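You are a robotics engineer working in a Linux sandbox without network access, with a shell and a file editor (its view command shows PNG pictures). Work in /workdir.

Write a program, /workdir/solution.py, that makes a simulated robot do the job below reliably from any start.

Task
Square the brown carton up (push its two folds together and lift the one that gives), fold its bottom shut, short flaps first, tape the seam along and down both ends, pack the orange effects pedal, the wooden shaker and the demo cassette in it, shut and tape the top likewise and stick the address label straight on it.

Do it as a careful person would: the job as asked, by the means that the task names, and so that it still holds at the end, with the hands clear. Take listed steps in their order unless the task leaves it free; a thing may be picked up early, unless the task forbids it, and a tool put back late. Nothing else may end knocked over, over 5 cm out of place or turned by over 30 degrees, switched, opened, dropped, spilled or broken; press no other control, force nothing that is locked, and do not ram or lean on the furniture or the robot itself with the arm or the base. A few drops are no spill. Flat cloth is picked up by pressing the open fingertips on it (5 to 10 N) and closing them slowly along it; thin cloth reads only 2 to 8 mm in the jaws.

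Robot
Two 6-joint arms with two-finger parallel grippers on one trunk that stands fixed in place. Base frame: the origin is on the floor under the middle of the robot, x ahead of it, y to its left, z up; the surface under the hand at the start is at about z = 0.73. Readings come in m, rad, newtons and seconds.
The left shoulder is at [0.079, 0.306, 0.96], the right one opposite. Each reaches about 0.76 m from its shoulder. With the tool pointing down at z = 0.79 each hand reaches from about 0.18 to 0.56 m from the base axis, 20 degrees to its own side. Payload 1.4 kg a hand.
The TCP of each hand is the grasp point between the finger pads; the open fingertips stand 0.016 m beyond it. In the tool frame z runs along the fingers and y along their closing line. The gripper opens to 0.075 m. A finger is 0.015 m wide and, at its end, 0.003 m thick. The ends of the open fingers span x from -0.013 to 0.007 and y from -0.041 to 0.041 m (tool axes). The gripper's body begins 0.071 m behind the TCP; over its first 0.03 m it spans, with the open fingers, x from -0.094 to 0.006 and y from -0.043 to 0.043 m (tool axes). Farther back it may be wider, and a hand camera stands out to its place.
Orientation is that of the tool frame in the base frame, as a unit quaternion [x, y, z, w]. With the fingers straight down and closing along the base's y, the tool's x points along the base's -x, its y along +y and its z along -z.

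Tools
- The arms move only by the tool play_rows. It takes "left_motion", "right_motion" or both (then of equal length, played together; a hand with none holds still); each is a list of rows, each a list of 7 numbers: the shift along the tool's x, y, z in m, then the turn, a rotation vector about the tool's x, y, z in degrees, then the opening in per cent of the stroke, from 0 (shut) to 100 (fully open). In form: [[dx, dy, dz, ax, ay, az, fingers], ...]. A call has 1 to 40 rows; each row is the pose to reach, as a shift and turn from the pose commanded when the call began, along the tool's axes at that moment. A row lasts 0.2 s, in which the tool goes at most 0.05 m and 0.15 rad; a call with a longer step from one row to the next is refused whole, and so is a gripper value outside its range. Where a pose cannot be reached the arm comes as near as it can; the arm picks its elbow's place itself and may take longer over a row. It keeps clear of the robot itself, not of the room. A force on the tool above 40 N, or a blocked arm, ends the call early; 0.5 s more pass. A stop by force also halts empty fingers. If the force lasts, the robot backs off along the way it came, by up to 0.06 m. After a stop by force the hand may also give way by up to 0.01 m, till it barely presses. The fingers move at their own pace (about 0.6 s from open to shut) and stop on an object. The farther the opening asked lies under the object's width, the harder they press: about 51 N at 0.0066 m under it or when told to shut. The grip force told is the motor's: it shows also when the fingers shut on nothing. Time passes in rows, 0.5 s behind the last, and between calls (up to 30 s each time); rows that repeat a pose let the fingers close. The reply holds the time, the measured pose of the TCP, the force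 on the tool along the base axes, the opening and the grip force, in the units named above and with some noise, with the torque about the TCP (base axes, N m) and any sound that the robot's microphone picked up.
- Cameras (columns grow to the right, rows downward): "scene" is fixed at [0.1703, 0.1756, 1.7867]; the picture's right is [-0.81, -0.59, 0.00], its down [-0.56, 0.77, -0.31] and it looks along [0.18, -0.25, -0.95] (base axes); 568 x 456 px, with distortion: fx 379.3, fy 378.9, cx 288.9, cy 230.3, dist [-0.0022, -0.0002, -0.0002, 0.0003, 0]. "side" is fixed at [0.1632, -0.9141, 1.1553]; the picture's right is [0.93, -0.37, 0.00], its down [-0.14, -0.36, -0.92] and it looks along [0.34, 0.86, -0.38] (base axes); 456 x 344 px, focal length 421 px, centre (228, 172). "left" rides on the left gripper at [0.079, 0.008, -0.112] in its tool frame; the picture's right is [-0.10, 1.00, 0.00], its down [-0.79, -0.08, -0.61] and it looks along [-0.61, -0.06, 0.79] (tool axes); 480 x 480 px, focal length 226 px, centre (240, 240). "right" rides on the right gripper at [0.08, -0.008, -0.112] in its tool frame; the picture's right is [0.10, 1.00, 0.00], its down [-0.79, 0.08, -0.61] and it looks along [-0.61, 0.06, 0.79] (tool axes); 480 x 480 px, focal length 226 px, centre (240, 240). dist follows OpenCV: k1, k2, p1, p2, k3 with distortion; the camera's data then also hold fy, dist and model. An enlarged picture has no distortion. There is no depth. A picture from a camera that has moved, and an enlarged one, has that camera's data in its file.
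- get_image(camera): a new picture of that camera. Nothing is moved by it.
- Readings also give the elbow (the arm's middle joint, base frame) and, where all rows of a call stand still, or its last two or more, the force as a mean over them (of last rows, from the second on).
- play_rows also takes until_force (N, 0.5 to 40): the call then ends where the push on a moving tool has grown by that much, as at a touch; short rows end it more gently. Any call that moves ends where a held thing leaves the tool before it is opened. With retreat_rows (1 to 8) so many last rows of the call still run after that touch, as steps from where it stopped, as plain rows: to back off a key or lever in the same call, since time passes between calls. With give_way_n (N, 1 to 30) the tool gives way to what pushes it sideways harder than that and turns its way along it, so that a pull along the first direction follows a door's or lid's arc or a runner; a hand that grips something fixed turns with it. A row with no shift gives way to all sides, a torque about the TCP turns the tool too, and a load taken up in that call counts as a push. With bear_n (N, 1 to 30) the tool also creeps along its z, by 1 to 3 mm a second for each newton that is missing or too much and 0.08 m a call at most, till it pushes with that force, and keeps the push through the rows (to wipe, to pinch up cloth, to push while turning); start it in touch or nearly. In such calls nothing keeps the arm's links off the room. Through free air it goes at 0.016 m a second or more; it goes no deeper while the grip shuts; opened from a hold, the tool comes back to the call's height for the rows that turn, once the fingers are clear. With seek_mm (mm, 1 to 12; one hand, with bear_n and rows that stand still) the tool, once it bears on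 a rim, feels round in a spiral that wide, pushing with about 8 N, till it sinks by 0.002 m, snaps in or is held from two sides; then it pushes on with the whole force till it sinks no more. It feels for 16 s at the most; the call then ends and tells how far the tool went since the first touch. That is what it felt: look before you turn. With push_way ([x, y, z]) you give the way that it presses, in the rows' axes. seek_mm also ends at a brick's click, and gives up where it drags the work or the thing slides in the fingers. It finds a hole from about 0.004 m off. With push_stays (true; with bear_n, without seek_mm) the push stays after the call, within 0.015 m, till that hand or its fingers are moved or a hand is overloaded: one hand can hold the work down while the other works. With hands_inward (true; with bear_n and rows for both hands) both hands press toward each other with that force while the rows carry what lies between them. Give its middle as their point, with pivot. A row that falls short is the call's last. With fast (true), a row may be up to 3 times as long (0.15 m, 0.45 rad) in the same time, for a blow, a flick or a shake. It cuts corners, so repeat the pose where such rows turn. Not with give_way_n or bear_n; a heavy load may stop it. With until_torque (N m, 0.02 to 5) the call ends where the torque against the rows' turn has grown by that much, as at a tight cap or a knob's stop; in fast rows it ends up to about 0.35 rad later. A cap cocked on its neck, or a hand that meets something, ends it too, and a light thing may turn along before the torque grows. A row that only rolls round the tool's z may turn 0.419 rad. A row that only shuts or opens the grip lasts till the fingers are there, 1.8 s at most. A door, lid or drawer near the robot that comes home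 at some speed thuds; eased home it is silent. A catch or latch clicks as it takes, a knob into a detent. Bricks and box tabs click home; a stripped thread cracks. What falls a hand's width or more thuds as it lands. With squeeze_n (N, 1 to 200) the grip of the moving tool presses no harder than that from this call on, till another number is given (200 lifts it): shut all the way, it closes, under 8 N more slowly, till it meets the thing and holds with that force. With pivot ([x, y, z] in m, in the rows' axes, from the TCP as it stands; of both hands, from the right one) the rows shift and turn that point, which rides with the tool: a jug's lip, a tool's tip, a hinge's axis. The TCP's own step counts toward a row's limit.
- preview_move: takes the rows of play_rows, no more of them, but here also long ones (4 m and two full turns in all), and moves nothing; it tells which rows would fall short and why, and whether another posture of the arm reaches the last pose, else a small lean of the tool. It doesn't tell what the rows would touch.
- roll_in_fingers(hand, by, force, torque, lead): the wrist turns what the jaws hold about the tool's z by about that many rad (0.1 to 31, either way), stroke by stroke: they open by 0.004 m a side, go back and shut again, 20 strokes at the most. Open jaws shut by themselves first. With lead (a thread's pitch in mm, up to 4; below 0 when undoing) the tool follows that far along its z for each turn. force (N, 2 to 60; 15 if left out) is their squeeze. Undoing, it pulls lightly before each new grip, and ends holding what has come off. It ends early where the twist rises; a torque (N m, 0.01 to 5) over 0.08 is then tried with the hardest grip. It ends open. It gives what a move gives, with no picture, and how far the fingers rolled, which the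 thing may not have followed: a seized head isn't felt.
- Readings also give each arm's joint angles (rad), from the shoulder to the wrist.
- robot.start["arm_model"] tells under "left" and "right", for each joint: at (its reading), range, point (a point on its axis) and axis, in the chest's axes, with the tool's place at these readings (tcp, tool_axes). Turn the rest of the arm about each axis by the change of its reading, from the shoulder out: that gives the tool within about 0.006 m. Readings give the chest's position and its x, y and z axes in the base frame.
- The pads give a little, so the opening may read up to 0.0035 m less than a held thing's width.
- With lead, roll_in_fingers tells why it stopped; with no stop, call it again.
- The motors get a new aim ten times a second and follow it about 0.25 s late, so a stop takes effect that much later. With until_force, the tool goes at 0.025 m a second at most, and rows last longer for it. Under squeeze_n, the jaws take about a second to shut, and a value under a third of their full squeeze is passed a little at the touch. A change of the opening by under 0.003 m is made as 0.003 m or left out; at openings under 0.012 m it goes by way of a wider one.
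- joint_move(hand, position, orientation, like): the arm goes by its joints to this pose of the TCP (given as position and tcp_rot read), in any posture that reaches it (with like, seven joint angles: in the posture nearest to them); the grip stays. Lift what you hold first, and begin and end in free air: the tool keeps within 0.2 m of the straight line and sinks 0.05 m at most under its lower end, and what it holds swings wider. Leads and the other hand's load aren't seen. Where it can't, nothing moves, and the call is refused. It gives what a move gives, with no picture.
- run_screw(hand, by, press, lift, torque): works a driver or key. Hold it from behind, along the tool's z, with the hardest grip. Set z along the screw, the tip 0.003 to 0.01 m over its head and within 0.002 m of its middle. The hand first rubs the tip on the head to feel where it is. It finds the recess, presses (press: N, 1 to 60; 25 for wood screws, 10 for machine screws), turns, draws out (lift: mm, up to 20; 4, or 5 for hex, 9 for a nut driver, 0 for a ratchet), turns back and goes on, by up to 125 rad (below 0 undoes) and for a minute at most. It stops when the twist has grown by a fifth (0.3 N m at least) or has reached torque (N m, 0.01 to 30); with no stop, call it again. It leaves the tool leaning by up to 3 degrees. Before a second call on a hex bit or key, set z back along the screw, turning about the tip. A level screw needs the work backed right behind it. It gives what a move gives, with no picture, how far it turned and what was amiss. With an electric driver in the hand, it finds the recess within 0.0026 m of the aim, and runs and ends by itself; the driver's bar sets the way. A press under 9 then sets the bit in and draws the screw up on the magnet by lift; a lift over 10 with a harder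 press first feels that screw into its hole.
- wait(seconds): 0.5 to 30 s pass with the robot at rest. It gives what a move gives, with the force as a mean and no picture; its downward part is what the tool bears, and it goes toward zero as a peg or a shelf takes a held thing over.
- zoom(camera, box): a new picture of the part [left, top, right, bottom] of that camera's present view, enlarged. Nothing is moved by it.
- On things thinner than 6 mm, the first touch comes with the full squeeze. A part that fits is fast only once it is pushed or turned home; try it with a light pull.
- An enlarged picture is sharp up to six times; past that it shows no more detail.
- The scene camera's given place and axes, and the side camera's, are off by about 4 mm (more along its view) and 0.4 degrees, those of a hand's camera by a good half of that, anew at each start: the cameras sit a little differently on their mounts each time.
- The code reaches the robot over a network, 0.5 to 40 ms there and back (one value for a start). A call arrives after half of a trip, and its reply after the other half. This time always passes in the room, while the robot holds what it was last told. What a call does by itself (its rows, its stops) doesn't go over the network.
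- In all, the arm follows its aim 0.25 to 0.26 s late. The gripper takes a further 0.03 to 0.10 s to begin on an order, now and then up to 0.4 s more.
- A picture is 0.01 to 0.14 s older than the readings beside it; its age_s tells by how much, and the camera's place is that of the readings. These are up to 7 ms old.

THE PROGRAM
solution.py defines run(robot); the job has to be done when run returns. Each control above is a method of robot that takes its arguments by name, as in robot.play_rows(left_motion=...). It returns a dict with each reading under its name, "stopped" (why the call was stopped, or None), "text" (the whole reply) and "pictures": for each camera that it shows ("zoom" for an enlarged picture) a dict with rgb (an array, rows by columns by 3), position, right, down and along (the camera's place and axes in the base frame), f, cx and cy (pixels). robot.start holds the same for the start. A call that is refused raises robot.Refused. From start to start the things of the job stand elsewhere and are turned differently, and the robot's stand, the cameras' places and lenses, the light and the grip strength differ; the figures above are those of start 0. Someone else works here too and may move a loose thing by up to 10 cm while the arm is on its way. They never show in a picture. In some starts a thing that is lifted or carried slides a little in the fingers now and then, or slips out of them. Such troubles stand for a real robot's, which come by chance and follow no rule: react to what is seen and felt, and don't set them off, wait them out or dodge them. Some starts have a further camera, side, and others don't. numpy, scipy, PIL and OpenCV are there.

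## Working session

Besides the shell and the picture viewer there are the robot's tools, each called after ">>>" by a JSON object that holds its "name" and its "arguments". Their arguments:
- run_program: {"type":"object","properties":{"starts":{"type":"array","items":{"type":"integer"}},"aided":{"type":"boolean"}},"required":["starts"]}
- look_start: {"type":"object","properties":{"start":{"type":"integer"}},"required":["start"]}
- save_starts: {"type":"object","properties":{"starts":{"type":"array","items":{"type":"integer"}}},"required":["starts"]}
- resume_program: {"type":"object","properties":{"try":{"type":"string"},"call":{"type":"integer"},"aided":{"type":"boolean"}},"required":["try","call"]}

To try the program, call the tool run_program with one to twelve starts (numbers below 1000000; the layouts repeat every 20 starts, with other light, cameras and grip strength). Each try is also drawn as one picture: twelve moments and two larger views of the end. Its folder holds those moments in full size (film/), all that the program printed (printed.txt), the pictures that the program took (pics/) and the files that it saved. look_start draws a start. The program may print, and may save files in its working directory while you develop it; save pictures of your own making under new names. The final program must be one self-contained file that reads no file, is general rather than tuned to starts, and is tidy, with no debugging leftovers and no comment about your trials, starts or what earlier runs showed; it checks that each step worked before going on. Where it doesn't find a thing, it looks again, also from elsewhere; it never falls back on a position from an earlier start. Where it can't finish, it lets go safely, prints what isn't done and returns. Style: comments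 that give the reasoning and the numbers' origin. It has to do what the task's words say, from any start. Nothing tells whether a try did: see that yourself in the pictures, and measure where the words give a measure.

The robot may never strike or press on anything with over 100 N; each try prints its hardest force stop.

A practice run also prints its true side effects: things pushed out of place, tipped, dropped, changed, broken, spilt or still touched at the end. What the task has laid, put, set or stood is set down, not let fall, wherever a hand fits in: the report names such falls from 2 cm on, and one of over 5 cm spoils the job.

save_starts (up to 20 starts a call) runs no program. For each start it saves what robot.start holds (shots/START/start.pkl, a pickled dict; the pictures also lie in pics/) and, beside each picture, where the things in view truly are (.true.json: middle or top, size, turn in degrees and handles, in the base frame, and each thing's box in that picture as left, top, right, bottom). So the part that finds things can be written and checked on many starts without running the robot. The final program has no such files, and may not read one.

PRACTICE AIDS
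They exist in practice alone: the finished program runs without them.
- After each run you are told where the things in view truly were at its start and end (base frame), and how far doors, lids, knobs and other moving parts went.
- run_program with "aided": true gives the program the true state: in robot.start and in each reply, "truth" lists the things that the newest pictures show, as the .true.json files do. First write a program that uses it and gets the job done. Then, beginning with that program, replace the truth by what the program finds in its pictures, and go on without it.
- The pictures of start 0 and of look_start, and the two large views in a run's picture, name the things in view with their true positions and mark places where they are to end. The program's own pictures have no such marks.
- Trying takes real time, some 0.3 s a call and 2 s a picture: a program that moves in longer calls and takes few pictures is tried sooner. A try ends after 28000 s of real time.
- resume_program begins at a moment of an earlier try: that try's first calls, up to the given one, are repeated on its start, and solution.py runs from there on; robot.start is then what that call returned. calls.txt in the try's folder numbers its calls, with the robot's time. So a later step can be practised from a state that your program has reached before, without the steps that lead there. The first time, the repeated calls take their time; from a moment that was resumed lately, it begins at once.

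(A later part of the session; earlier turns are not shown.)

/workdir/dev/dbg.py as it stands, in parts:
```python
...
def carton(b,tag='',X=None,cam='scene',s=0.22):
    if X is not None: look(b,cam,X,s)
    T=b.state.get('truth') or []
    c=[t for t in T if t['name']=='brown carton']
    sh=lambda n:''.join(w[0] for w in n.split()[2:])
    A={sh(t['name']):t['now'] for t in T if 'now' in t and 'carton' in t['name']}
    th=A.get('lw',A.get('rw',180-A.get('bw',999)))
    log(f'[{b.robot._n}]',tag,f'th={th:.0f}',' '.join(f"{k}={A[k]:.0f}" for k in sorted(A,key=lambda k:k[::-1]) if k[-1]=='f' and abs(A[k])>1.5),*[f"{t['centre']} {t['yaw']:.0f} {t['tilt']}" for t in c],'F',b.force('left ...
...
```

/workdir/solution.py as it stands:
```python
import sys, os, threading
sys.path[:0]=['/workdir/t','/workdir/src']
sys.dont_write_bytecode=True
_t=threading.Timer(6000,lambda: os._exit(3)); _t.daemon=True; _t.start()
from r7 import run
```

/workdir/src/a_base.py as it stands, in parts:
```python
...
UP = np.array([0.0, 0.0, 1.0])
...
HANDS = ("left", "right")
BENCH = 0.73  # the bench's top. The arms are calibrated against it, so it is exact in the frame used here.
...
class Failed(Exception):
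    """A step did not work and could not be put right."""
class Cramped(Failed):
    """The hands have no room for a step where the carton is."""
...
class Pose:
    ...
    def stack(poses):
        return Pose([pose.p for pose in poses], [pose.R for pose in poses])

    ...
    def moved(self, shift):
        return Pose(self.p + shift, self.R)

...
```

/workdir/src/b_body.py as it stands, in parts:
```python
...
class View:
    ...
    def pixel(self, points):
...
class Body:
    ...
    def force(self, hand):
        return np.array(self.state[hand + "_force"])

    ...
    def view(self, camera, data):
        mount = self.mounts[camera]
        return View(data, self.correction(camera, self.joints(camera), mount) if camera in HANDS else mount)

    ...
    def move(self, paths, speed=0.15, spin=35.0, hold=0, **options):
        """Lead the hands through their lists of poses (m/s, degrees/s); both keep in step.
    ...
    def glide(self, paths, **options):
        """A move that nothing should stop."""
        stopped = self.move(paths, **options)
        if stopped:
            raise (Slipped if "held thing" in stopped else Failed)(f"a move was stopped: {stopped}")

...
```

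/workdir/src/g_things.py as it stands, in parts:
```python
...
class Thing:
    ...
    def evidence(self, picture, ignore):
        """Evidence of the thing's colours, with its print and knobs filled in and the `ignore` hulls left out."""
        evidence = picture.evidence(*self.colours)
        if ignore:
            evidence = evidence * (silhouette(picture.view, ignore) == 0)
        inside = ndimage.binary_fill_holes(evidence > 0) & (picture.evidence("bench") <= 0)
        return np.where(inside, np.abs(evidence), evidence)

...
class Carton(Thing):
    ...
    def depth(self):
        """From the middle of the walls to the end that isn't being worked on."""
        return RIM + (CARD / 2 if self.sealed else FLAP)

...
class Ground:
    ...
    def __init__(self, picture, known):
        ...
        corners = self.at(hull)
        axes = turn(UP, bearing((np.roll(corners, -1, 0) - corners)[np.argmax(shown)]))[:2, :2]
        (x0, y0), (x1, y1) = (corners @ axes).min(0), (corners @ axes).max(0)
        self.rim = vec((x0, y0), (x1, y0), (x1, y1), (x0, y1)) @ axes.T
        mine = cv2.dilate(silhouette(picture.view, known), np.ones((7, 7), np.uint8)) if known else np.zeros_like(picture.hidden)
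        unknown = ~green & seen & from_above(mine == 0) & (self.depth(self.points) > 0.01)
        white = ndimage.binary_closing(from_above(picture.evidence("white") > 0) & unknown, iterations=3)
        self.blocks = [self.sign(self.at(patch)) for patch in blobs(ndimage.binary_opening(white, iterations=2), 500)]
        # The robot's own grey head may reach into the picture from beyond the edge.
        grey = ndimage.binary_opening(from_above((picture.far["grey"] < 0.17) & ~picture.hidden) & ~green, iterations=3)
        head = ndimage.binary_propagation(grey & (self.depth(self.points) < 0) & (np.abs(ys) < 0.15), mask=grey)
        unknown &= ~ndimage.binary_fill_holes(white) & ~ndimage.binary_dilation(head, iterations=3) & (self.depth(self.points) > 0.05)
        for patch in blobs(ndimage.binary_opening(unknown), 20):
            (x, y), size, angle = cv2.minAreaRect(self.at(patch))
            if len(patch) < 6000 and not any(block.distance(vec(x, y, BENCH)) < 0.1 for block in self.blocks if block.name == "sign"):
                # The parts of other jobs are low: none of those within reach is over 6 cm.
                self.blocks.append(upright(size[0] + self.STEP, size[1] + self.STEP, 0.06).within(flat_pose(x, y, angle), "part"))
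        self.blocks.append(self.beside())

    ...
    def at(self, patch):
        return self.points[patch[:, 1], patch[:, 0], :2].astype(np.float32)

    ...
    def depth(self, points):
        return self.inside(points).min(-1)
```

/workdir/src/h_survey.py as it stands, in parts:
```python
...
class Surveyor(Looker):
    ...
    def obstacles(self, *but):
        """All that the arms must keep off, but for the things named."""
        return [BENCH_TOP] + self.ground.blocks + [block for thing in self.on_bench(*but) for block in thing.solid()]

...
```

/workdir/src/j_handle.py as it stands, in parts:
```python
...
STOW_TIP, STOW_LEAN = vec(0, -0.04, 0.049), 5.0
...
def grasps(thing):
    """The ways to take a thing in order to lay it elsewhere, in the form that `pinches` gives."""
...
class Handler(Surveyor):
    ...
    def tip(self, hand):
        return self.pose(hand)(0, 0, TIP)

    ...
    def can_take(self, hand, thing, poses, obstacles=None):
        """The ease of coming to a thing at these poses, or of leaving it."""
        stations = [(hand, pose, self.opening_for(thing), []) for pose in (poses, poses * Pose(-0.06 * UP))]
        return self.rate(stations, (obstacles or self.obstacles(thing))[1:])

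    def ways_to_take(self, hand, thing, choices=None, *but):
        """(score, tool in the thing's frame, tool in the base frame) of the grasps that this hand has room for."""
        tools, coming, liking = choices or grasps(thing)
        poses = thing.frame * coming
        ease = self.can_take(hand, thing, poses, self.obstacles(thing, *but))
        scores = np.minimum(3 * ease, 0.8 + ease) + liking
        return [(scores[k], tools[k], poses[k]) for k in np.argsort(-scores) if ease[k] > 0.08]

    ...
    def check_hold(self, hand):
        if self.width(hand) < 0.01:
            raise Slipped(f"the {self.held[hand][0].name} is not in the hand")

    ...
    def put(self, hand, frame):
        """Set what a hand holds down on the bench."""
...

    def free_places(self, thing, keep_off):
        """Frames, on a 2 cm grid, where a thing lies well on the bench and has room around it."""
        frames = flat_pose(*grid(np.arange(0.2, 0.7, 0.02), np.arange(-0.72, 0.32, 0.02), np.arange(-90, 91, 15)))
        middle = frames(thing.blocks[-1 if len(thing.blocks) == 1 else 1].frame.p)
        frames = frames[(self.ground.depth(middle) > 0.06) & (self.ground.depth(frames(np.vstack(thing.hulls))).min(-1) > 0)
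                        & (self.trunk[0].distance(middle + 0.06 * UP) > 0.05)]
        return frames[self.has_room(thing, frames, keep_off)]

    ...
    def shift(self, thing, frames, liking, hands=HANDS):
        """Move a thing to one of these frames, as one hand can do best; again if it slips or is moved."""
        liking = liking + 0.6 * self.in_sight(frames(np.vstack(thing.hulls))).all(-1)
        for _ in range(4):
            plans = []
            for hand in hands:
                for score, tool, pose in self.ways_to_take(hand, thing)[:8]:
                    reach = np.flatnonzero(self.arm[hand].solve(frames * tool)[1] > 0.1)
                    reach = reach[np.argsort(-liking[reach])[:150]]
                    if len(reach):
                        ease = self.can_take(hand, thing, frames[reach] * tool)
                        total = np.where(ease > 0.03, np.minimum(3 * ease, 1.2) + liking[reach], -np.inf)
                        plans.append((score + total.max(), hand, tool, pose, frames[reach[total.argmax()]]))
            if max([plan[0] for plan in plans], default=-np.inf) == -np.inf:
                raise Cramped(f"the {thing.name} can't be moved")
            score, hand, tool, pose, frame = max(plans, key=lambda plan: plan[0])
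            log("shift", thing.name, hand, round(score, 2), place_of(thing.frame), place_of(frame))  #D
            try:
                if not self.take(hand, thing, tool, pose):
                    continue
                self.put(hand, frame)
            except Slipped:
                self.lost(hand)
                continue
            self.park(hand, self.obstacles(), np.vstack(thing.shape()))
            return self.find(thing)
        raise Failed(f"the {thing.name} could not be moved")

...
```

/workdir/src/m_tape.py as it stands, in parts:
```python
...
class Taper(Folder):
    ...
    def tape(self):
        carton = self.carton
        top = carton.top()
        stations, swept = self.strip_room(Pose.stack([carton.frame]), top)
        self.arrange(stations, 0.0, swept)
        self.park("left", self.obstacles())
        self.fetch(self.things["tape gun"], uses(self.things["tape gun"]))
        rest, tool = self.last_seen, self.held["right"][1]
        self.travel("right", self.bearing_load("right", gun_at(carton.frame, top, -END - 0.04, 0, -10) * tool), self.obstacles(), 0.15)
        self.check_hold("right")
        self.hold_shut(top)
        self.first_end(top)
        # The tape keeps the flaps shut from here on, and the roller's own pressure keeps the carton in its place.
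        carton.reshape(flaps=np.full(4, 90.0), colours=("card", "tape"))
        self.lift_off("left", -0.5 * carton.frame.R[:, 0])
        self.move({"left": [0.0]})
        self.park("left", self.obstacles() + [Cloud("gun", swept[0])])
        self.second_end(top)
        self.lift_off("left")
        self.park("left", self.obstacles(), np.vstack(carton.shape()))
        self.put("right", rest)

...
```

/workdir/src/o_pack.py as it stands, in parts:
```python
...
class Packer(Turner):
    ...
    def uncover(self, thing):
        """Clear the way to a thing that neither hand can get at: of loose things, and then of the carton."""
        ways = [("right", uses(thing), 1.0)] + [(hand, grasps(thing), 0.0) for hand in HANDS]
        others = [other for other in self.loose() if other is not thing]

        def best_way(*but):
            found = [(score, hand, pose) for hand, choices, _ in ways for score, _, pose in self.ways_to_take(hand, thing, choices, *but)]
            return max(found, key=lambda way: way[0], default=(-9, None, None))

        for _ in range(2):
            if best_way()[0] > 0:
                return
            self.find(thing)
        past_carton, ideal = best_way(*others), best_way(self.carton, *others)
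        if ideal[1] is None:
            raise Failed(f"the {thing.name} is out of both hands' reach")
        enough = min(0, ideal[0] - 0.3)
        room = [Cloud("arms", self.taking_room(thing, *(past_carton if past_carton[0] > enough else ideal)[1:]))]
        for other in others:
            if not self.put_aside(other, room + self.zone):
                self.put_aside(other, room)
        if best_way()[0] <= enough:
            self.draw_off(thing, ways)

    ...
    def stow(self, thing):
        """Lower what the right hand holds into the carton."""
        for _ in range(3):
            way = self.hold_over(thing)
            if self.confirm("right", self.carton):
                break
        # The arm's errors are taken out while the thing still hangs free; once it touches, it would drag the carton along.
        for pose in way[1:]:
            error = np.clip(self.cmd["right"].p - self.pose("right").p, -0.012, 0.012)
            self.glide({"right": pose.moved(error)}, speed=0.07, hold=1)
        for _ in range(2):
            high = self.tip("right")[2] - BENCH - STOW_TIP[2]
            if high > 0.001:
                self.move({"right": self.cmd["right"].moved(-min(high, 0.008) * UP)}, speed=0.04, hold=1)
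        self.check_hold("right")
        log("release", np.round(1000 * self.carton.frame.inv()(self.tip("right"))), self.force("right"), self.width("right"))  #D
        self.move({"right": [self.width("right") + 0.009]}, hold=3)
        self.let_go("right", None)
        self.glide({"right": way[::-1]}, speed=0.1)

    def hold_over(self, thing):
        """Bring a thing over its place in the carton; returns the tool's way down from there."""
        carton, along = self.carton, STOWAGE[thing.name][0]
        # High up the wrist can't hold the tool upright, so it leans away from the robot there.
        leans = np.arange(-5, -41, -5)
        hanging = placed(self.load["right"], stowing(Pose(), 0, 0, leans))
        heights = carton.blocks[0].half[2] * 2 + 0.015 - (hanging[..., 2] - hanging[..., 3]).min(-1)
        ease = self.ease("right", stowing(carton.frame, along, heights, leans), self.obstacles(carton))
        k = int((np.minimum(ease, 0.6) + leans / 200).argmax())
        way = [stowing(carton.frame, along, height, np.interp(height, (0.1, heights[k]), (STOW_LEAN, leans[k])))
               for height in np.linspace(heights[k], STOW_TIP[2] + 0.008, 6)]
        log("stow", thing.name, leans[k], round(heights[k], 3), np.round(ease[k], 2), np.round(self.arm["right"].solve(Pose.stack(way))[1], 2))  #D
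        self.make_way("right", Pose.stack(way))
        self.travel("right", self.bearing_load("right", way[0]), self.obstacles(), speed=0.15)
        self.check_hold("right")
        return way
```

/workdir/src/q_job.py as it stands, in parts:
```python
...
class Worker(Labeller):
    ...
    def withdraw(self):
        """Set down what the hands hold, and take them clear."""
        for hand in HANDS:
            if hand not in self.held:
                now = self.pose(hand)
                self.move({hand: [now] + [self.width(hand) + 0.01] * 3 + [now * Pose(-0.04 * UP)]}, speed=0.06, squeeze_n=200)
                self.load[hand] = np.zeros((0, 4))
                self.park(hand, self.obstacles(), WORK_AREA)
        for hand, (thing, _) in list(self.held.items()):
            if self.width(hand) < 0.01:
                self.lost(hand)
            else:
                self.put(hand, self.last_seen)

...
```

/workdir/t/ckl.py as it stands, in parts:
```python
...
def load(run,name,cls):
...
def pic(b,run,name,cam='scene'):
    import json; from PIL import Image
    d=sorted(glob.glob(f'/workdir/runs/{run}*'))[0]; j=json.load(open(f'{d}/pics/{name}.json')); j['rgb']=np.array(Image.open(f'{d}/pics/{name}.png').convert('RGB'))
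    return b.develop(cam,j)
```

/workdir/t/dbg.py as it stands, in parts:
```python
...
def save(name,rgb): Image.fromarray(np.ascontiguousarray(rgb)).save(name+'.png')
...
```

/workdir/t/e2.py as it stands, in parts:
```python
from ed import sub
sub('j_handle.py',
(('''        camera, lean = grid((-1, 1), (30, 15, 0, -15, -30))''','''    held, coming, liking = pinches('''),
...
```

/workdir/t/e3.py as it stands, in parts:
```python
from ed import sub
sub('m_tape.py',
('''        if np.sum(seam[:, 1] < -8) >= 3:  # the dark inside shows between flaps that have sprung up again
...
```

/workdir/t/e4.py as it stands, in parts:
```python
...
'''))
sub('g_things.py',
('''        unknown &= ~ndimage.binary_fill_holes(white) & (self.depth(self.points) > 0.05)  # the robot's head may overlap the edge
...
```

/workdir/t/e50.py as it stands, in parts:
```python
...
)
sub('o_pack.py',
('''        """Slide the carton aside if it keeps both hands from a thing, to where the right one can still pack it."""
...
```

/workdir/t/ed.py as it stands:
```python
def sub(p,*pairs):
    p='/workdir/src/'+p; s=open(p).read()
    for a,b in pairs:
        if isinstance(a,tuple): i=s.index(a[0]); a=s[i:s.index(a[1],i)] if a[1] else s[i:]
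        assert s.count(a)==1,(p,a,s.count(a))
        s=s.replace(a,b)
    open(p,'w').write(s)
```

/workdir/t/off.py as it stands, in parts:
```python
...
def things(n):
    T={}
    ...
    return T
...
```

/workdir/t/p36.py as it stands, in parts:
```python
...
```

```bash
cd /workdir/t; cat > p37.py <<'EOF'
from ckl import *
from q_job import *
run='113_start56'; b=load(run,'survey',Worker); p=pic(b,run,'101_scene'); g=b.ground
px=p.view.pixel(g.points).astype(np.float32)
def fa(m): return cv2.remap(m.astype(np.uint8),px[...,0],px[...,1],cv2.INTER_NEAREST)
im=cv2.remap(p.view.rgb,px[...,0],px[...,1],cv2.INTER_LINEAR)
m=np.stack([fa(p.far['grey']<0.17),fa(p.evidence('bench')>0),fa(p.hidden)],-1)*255
d=np.stack([(g.depth(g.points)>0)*120+(g.depth(g.points)>0.05)*120]*3,-1).astype(np.uint8)
Image.fromarray(np.hstack([x[::-1,::-1] for x in (im,m.astype(np.uint8),d)])).resize((1600,333)).save('../v/a.png')
EOF
python3 p37.py
```

```text
(no output)
```

View /workdir/v/a.png

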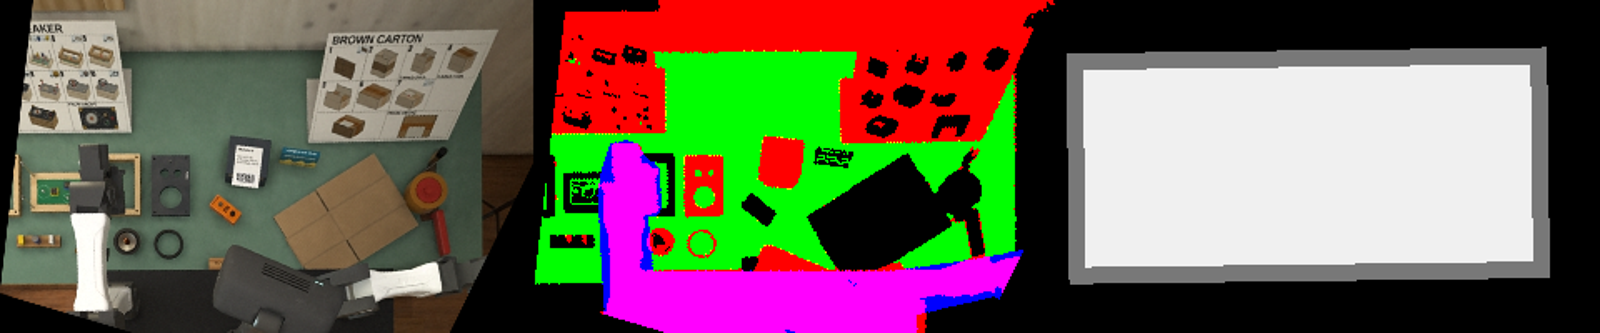

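```bash
cd /workdir/t; cat > e5.py <<'EOF'
from ed import sub
sub('g_things.py',
('''        # The robot's own grey head may reach into the picture from beyond the edge.
''','''        # The robot's own grey head may hide some of the bench just in front of it.
'''),
('''grey & (self.depth(self.points) < 0) & (np.abs(ys) < 0.15), mask=grey)''','''grey & (xs < 0.22) & (np.abs(ys) < 0.12), mask=grey)'''))
sub('j_handle.py',
('''if ease[k] > 0.08]''','''if ease[k] > 0.08 + self.least_ease]'''),
('''np.where(ease > 0.03, np''','''np.where(ease > 0.03 + self.least_ease, np'''),
('''    def free_places(self, thing, keep_off):''','''    def put_back(self, hand):
        """Set what a hand holds down where it was taken, or else at the nearest place that the hand has room at."""
        (thing, tool), frame = self.held[hand], self.last_seen
        if self.ease(hand, frame * tool, self.obstacles()[1:]) < 0:
            frames = self.free_places(thing, [])
            ease = self.ease(hand, frames * tool, self.obstacles()[1:])
            frame = frames[int((np.minimum(ease, 0.5) - np.linalg.norm(frames.p - frame.p, axis=1)).argmax())]
        self.put(hand, frame)

    def free_places(self, thing, keep_off):'''))
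sub('q_job.py',
('''        for hand, (thing, _) in list(self.held.items()):''','''        for hand in list(self.held):'''),
('''                self.put(hand, self.last_seen)''','''                self.put_back(hand)'''))
sub('m_tape.py',
('''        rest, tool = self.last_seen, self.held["right"][1]''','''        tool = self.held["right"][1]'''),
('''        self.put("right", rest)''','''        self.put_back("right")'''))
sub('o_pack.py',
('''raise Failed(f"the {thing.name} is out of both hands' reach")''','''raise Cramped(f"the {thing.name} is out of both hands' reach")'''),
(('''        # The arm's errors are taken out while''','''        log("release"'''),
'''        try:
            # The cassette has under a centimetre to spare on either side, which a neighbour may have taken up.
            for aside in (0, 0.008, -0.008):
                down = [pose.moved(aside * self.carton.frame.R[:, 0]) for pose in way[4 if aside else 1:]]
                if self.lower(down):
                    break
            else:
                raise Failed(f"the {thing.name} does not go down into the carton")
        except Failed:
            self.move({"right": [pose for pose in way[::-1] if pose.p[2] > self.pose("right").p[2]]}, speed=0.1)
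            raise
'''),
('''        self.glide({"right": way[::-1]}, speed=0.1)
''','''        self.glide({"right": down[::-1] + way[:-len(down)][::-1]}, speed=0.1)

    def lower(self, way):
        """Take the right hand down to the carton's floor. False, and up again, if what it holds comes to rest before."""
        for pose in way:
            # The arm's errors are taken out while the thing still hangs free; once it touches, it would drag the carton along.
            error = np.clip(self.cmd["right"].p - self.pose("right").p, -0.012, 0.012)
            stopped = self.move({"right": pose.moved(error)}, speed=0.07, hold=1)
            self.check_hold("right")
            high = self.pose("right").p[2] - pose.p[2]
            log("lower", round(1000 * high), self.force("right"))  #D
            if stopped or high > 0.008 and pose.p[2] < BENCH + 0.11:
                self.glide({"right": pose.moved((max(high, 0) + 0.015) * UP)}, speed=0.07, hold=1)
                return False
        for _ in range(2):
            high = self.tip("right")[2] - BENCH - STOW_TIP[2]
            if high > 0.001:
                self.move({"right": self.cmd["right"].moved(-min(high, 0.008) * UP)}, speed=0.04, hold=1)
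        self.check_hold("right")
        return True
'''),
('''for height in np.linspace(heights[k], STOW_TIP[2] + 0.008, 6)]''','''for height in [*np.linspace(heights[k], 0.102, 5), 0.076, STOW_TIP[2] + 0.008]]'''))
EOF
python3 e5.py; python3 p36.py 112_start56 113_start56 113_start71 113_start73 108_start36; python3 -c "
from p31 import *
b=load('113_start56','pedal',Dry); b.ground.blocks=[o for o in b.ground.blocks if not(o.name=='part' and o.frame.p[1]<0.1)]
t=b.things['shaker']
for h in HANDS:
    tools,coming,liking=grasps(t); e=b.can_take(h,t,t.frame*coming); k=np.argsort(-e)[:4]; print(h,np.round(e[k],2),np.round((t.frame*coming).R[k][:,:,2],2).tolist())
"; grep -n "class Failed" -A12 ../src/a_base.py
```

```text
112_start56 081_scene gone [(232, -28)] new [(215, 55)] [(215, 55)]
113_start56 101_scene gone [(224, -53)] new [] []
113_start71 080_scene gone [] new [] []
113_start73 075_scene gone [] new [] []
108_start36 078_scene gone [] new [] []
left [-0.11 -0.12 -0.24 -0.24] [[-0.42, 0.06, -0.91], [-0.42, -0.06, -0.91], [-0.3, -0.17, -0.94], [-0.3, 0.17, -0.94]]
right [-0.05 -0.11 -0.12 -0.19] [[-0.51, 0.28, -0.81], [-0.42, 0.06, -0.91], [-0.42, -0.06, -0.91], [-0.36, 0.61, -0.71]]
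19:class Failed(Exception):
20-    """A step did not work and could not be put right."""
21-
22-
23-class Cramped(Failed):
24-    """The hands have no room for a step where the carton is."""
25-
26-
27-class Slipped(Failed):
28-    """What a hand held has left it."""
29-
30-
31-def vec(*values):
```

```bash
cd /workdir; wc -l src/*.py; cat go.sh; cat tr.sh; cat build.py
```

```text
   220 src/a_base.py
   162 src/b_body.py
   253 src/c_space.py
   108 src/d_sight.py
    14 src/e_sizes.py
   166 src/f_look.py
   319 src/g_things.py
   165 src/h_survey.py
   388 src/j_handle.py
   287 src/k_open.py
   283 src/l_fold.py
   264 src/m_tape.py
   150 src/n_turn.py
   123 src/o_pack.py
   101 src/p_label.py
    97 src/q_job.py
  3100 total
#!/bin/bash
# go.sh module [seconds] : make solution.py a stub that runs t/<module>.run, with a watchdog
cat > /workdir/solution.py <<EOT
import sys, os, threading
sys.path[:0]=['/workdir/t','/workdir/src']
sys.dont_write_bytecode=True
_t=threading.Timer(${2:-1500},lambda: os._exit(3)); _t.daemon=True; _t.start()
from $1 import run
EOT
#!/bin/bash
# tr.sh [run]: marks and each distinct trouble (with the functions it came from)
n=${1:-$(ls -d /workdir/runs/*/ | sort | tail -1 | xargs basename | cut -c1-3)}
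for d in /workdir/runs/${n}_*; do echo "== $(basename $d): $(awk '{printf "%s:%s ",$1,$2}' $d/marks.txt 2>/dev/null)"
awk '/^\[[0-9]+ t=/{c=$1} /^TROUBLE/{f=""} /^  File/{f=f" "$NF} /^[A-Za-z_.]*(Failed|Slipped|Error|Refused|Exception)/{n=split(f,a," "); print "  ",c,a[n-2],a[n-1],a[n],substr($0,1,110); f=""}' $d/log.txt | awk '{k=$0; sub(/^ *\[[0-9]+/,"",k); if(!(k in s)){s[k]=1; print}}' | head -${2:-4}; done
"""Concatenate src/*.py into one self-contained file."""
import glob, re, sys
parts=[]
for f in sorted(glob.glob('/workdir/src/[a-z]_*.py')):
    lines=[l for l in open(f).read().split('\n') if not l.rstrip().endswith('#D') and not re.match(r'from [a-z]_\w+ import \*',l)]
    parts.append('\n'.join(lines).strip('\n'))
head=open('/workdir/src/HEAD.txt').read()
open(sys.argv[1] if len(sys.argv)>1 else '/workdir/solution.py','w').write(head+'\n\n\n'.join(parts)+'\n')
```

```bash
cd /workdir; cat src/o_pack.py
```

```text
from n_turn import *


def stowing(frame, along, height, lean):
    """The right hand in or over the open carton, with its camera over the near flap."""
    return frame * by_tip(xyz(along, STOW_TIP[1] + 0.0005 * (STOW_LEAN - lean), height), xyz(0, -sin(lean), -cos(lean)), vec(0, -1, 0))


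class Packer(Turner):
    """Packs the three things."""

    def pack(self, thing):
        for _ in range(3):
            self.uncover(thing)
            self.fetch(thing, uses(thing))
            try:
                return self.stow(thing)
            except Slipped:
                self.lost("right")
        raise Failed(f"the {thing.name} keeps slipping out of the hand")

    def uncover(self, thing):
        """Clear the way to a thing that neither hand can get at: of loose things, and then of the carton."""
        ways = [("right", uses(thing), 1.0)] + [(hand, grasps(thing), 0.0) for hand in HANDS]
        others = [other for other in self.loose() if other is not thing]

        def best_way(*but):
            found = [(score, hand, pose) for hand, choices, _ in ways for score, _, pose in self.ways_to_take(hand, thing, choices, *but)]
            return max(found, key=lambda way: way[0], default=(-9, None, None))

        for _ in range(2):
            if best_way()[0] > 0:
                return
            self.find(thing)
        past_carton, ideal = best_way(*others), best_way(self.carton, *others)
        if ideal[1] is None:
            raise Cramped(f"the {thing.name} is out of both hands' reach")
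        enough = min(0, ideal[0] - 0.3)
        room = [Cloud("arms", self.taking_room(thing, *(past_carton if past_carton[0] > enough else ideal)[1:]))]
        for other in others:
            if not self.put_aside(other, room + self.zone):
                self.put_aside(other, room)
        if best_way()[0] <= enough:
            self.draw_off(thing, ways)

    def taking_room(self, thing, hand, pose):
        return self.arm_at(hand, Pose.stack([pose, pose * Pose(-0.06 * UP)]), self.opening_for(thing))

    def draw_off(self, thing, ways):
        """Slide the carton off a thing, to where the right hand can still pack it."""
        carton = self.carton
        frames = flat_pose(*grid(np.arange(0.28, 0.5, 0.02), np.arange(-0.46, 0.05, 0.03), np.arange(-110, -35, 10)))
        frames = frames[self.ground.depth(frames(self.footprint().corners()[::2] * 0.8)).min(-1) > 0]
        frames = frames[clearance(placed(carton.blocks[0].balls(0.025), frames), self.obstacles(carton)[1:] + self.trunk) > 0.01]
        stations = [("right", stowing(frames, STOWAGE[thing.name][0], height, lean), 0.03, []) for height, lean in ((STOW_TIP[2], STOW_LEAN), (0.26, -30))]
        packable, best = self.rate(stations, self.obstacles(carton, thing)[1:]), np.full(len(frames.p), -9.0)
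        for hand, choices, bonus in ways:
            for score, _, pose in self.ways_to_take(hand, thing, choices, carton)[:8]:
                gap = clearance(placed(self.taking_room(thing, hand, pose), frames.inv()), carton.blocks)
                best = np.maximum(best, np.minimum(score, gap / 0.02 - 0.3) + bonus * (gap > 0.015))
        worth = best + comfort(np.minimum(packable, 0.5)) + self.nearness(carton, frames) - carton.frame.gap(frames)[1] / 2
        order = np.argsort(-worth)[:24]
        log("uncover", np.round(worth[order[0]], 2), np.round(best[order[0]], 2), np.round(packable[order[0]], 2))  #D
        self.zone, self.site = [], []
        self.drag(frames[order], worth[order])

    def stow(self, thing):
        """Lower what the right hand holds into the carton."""
        for _ in range(3):
            way = self.hold_over(thing)
            if self.confirm("right", self.carton):
                break
        try:
            # The cassette has under a centimetre to spare on either side, which a neighbour may have taken up.
            for aside in (0, 0.008, -0.008):
                down = [pose.moved(aside * self.carton.frame.R[:, 0]) for pose in way[4 if aside else 1:]]
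                if self.lower(down):
                    break
            else:
                raise Failed(f"the {thing.name} does not go down into the carton")
        except Failed:
            self.move({"right": [pose for pose in way[::-1] if pose.p[2] > self.pose("right").p[2]]}, speed=0.1)
            raise
        log("release", np.round(1000 * self.carton.frame.inv()(self.tip("right"))), self.force("right"), self.width("right"))  #D
        self.move({"right": [self.width("right") + 0.009]}, hold=3)
        self.let_go("right", None)
        self.glide({"right": down[::-1] + way[:-len(down)][::-1]}, speed=0.1)

    def lower(self, way):
        """Take the right hand down to the carton's floor. False, and up again, if what it holds comes to rest before."""
        for pose in way:
            # The arm's errors are taken out while the thing still hangs free; once it touches, it would drag the carton along.
            error = np.clip(self.cmd["right"].p - self.pose("right").p, -0.012, 0.012)
            stopped = self.move({"right": pose.moved(error)}, speed=0.07, hold=1)
            self.check_hold("right")
            high = self.pose("right").p[2] - pose.p[2]
            log("lower", round(1000 * high), self.force("right"))  #D
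            if stopped or high > 0.008 and pose.p[2] < BENCH + 0.11:
                self.glide({"right": pose.moved((max(high, 0) + 0.015) * UP)}, speed=0.07, hold=1)
                return False
        for _ in range(2):
            high = self.tip("right")[2] - BENCH - STOW_TIP[2]
            if high > 0.001:
                self.move({"right": self.cmd["right"].moved(-min(high, 0.008) * UP)}, speed=0.04, hold=1)
        self.check_hold("right")
        return True

    def hold_over(self, thing):
        """Bring a thing over its place in the carton; returns the tool's way down from there."""
        carton, along = self.carton, STOWAGE[thing.name][0]
        # High up the wrist can't hold the tool upright, so it leans away from the robot there.
        leans = np.arange(-5, -41, -5)
        hanging = placed(self.load["right"], stowing(Pose(), 0, 0, leans))
        heights = carton.blocks[0].half[2] * 2 + 0.015 - (hanging[..., 2] - hanging[..., 3]).min(-1)
        ease = self.ease("right", stowing(carton.frame, along, heights, leans), self.obstacles(carton))
        k = int((np.minimum(ease, 0.6) + leans / 200).argmax())
        way = [stowing(carton.frame, along, height, np.interp(height, (0.1, heights[k]), (STOW_LEAN, leans[k])))
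               for height in [*np.linspace(heights[k], 0.102, 5), 0.076, STOW_TIP[2] + 0.008]]
        log("stow", thing.name, leans[k], round(heights[k], 3), np.round(ease[k], 2), np.round(self.arm["right"].solve(Pose.stack(way))[1], 2))  #D
        self.make_way("right", Pose.stack(way))
        self.travel("right", self.bearing_load("right", way[0]), self.obstacles(), speed=0.15)
        self.check_hold("right")
        return way
```

```bash
cd /workdir/t; nproc; (timeout 500 python3 dry.py 16 12 0 7 2>&1 | tail -40)
```

```text
2
16:0 ok 85s 178MB |square pe gun:r2.76->(240,-600,-90) drag->(330,-271,-58) spread0.06,0.0,-12 |stand @(380,-280,-70) |seal1 pe gun:r3.94->(260,-600,45) |turn @(368,-282,-70) |shaker shaker:l1.59->(300,-20,60) |close2 drag->(420,-260,-58) [arr 0.18] |tidy pe gun:r2.99->(368,-578,11)
   !! out of reach ['right'] -0.0
12:0 ok 93s 165MB |square pe gun:r4.09->(300,-460,-75)  pedal:r3.6->(420,-380,45) ssette:r4.67->(440,-540,60) spread0.09,-0.04,0 |stand @(400,-160,-62) |close1 drag->(440,-160,-58) |turn drag->(460,-80,-46) @(460,-80,-46) |shaker shaker:l3.11->(280,-160,-60) |close2 {r:near0.05 r:joint30.36} [arr 0.05] |tidy pe gun:r3.02->(296,-332,-44)
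0:0 ok 64s 193MB |square pe gun:r3.78->(580,-600,0) spread0.06,-0.04,0 |stand @(420,-220,-58) |seal1 pe gun:r4.15->(520,-520,45) |turn @(409,-225,-58) |tidy pe gun:r3.6->(508,-523,7)
7:0 ok 66s 167MB |square pe gun:r4.44->(580,-560,30) spread0.09,0.0,0 |stand @(400,-240,-62) |turn drag->(440,-240,-58) @(440,-240,-58) |cassette ssette:r2.79->(320,-380,-60) |close2 [arr 0.19] |tidy pe gun:r3.02->(423,-554,-5)
```

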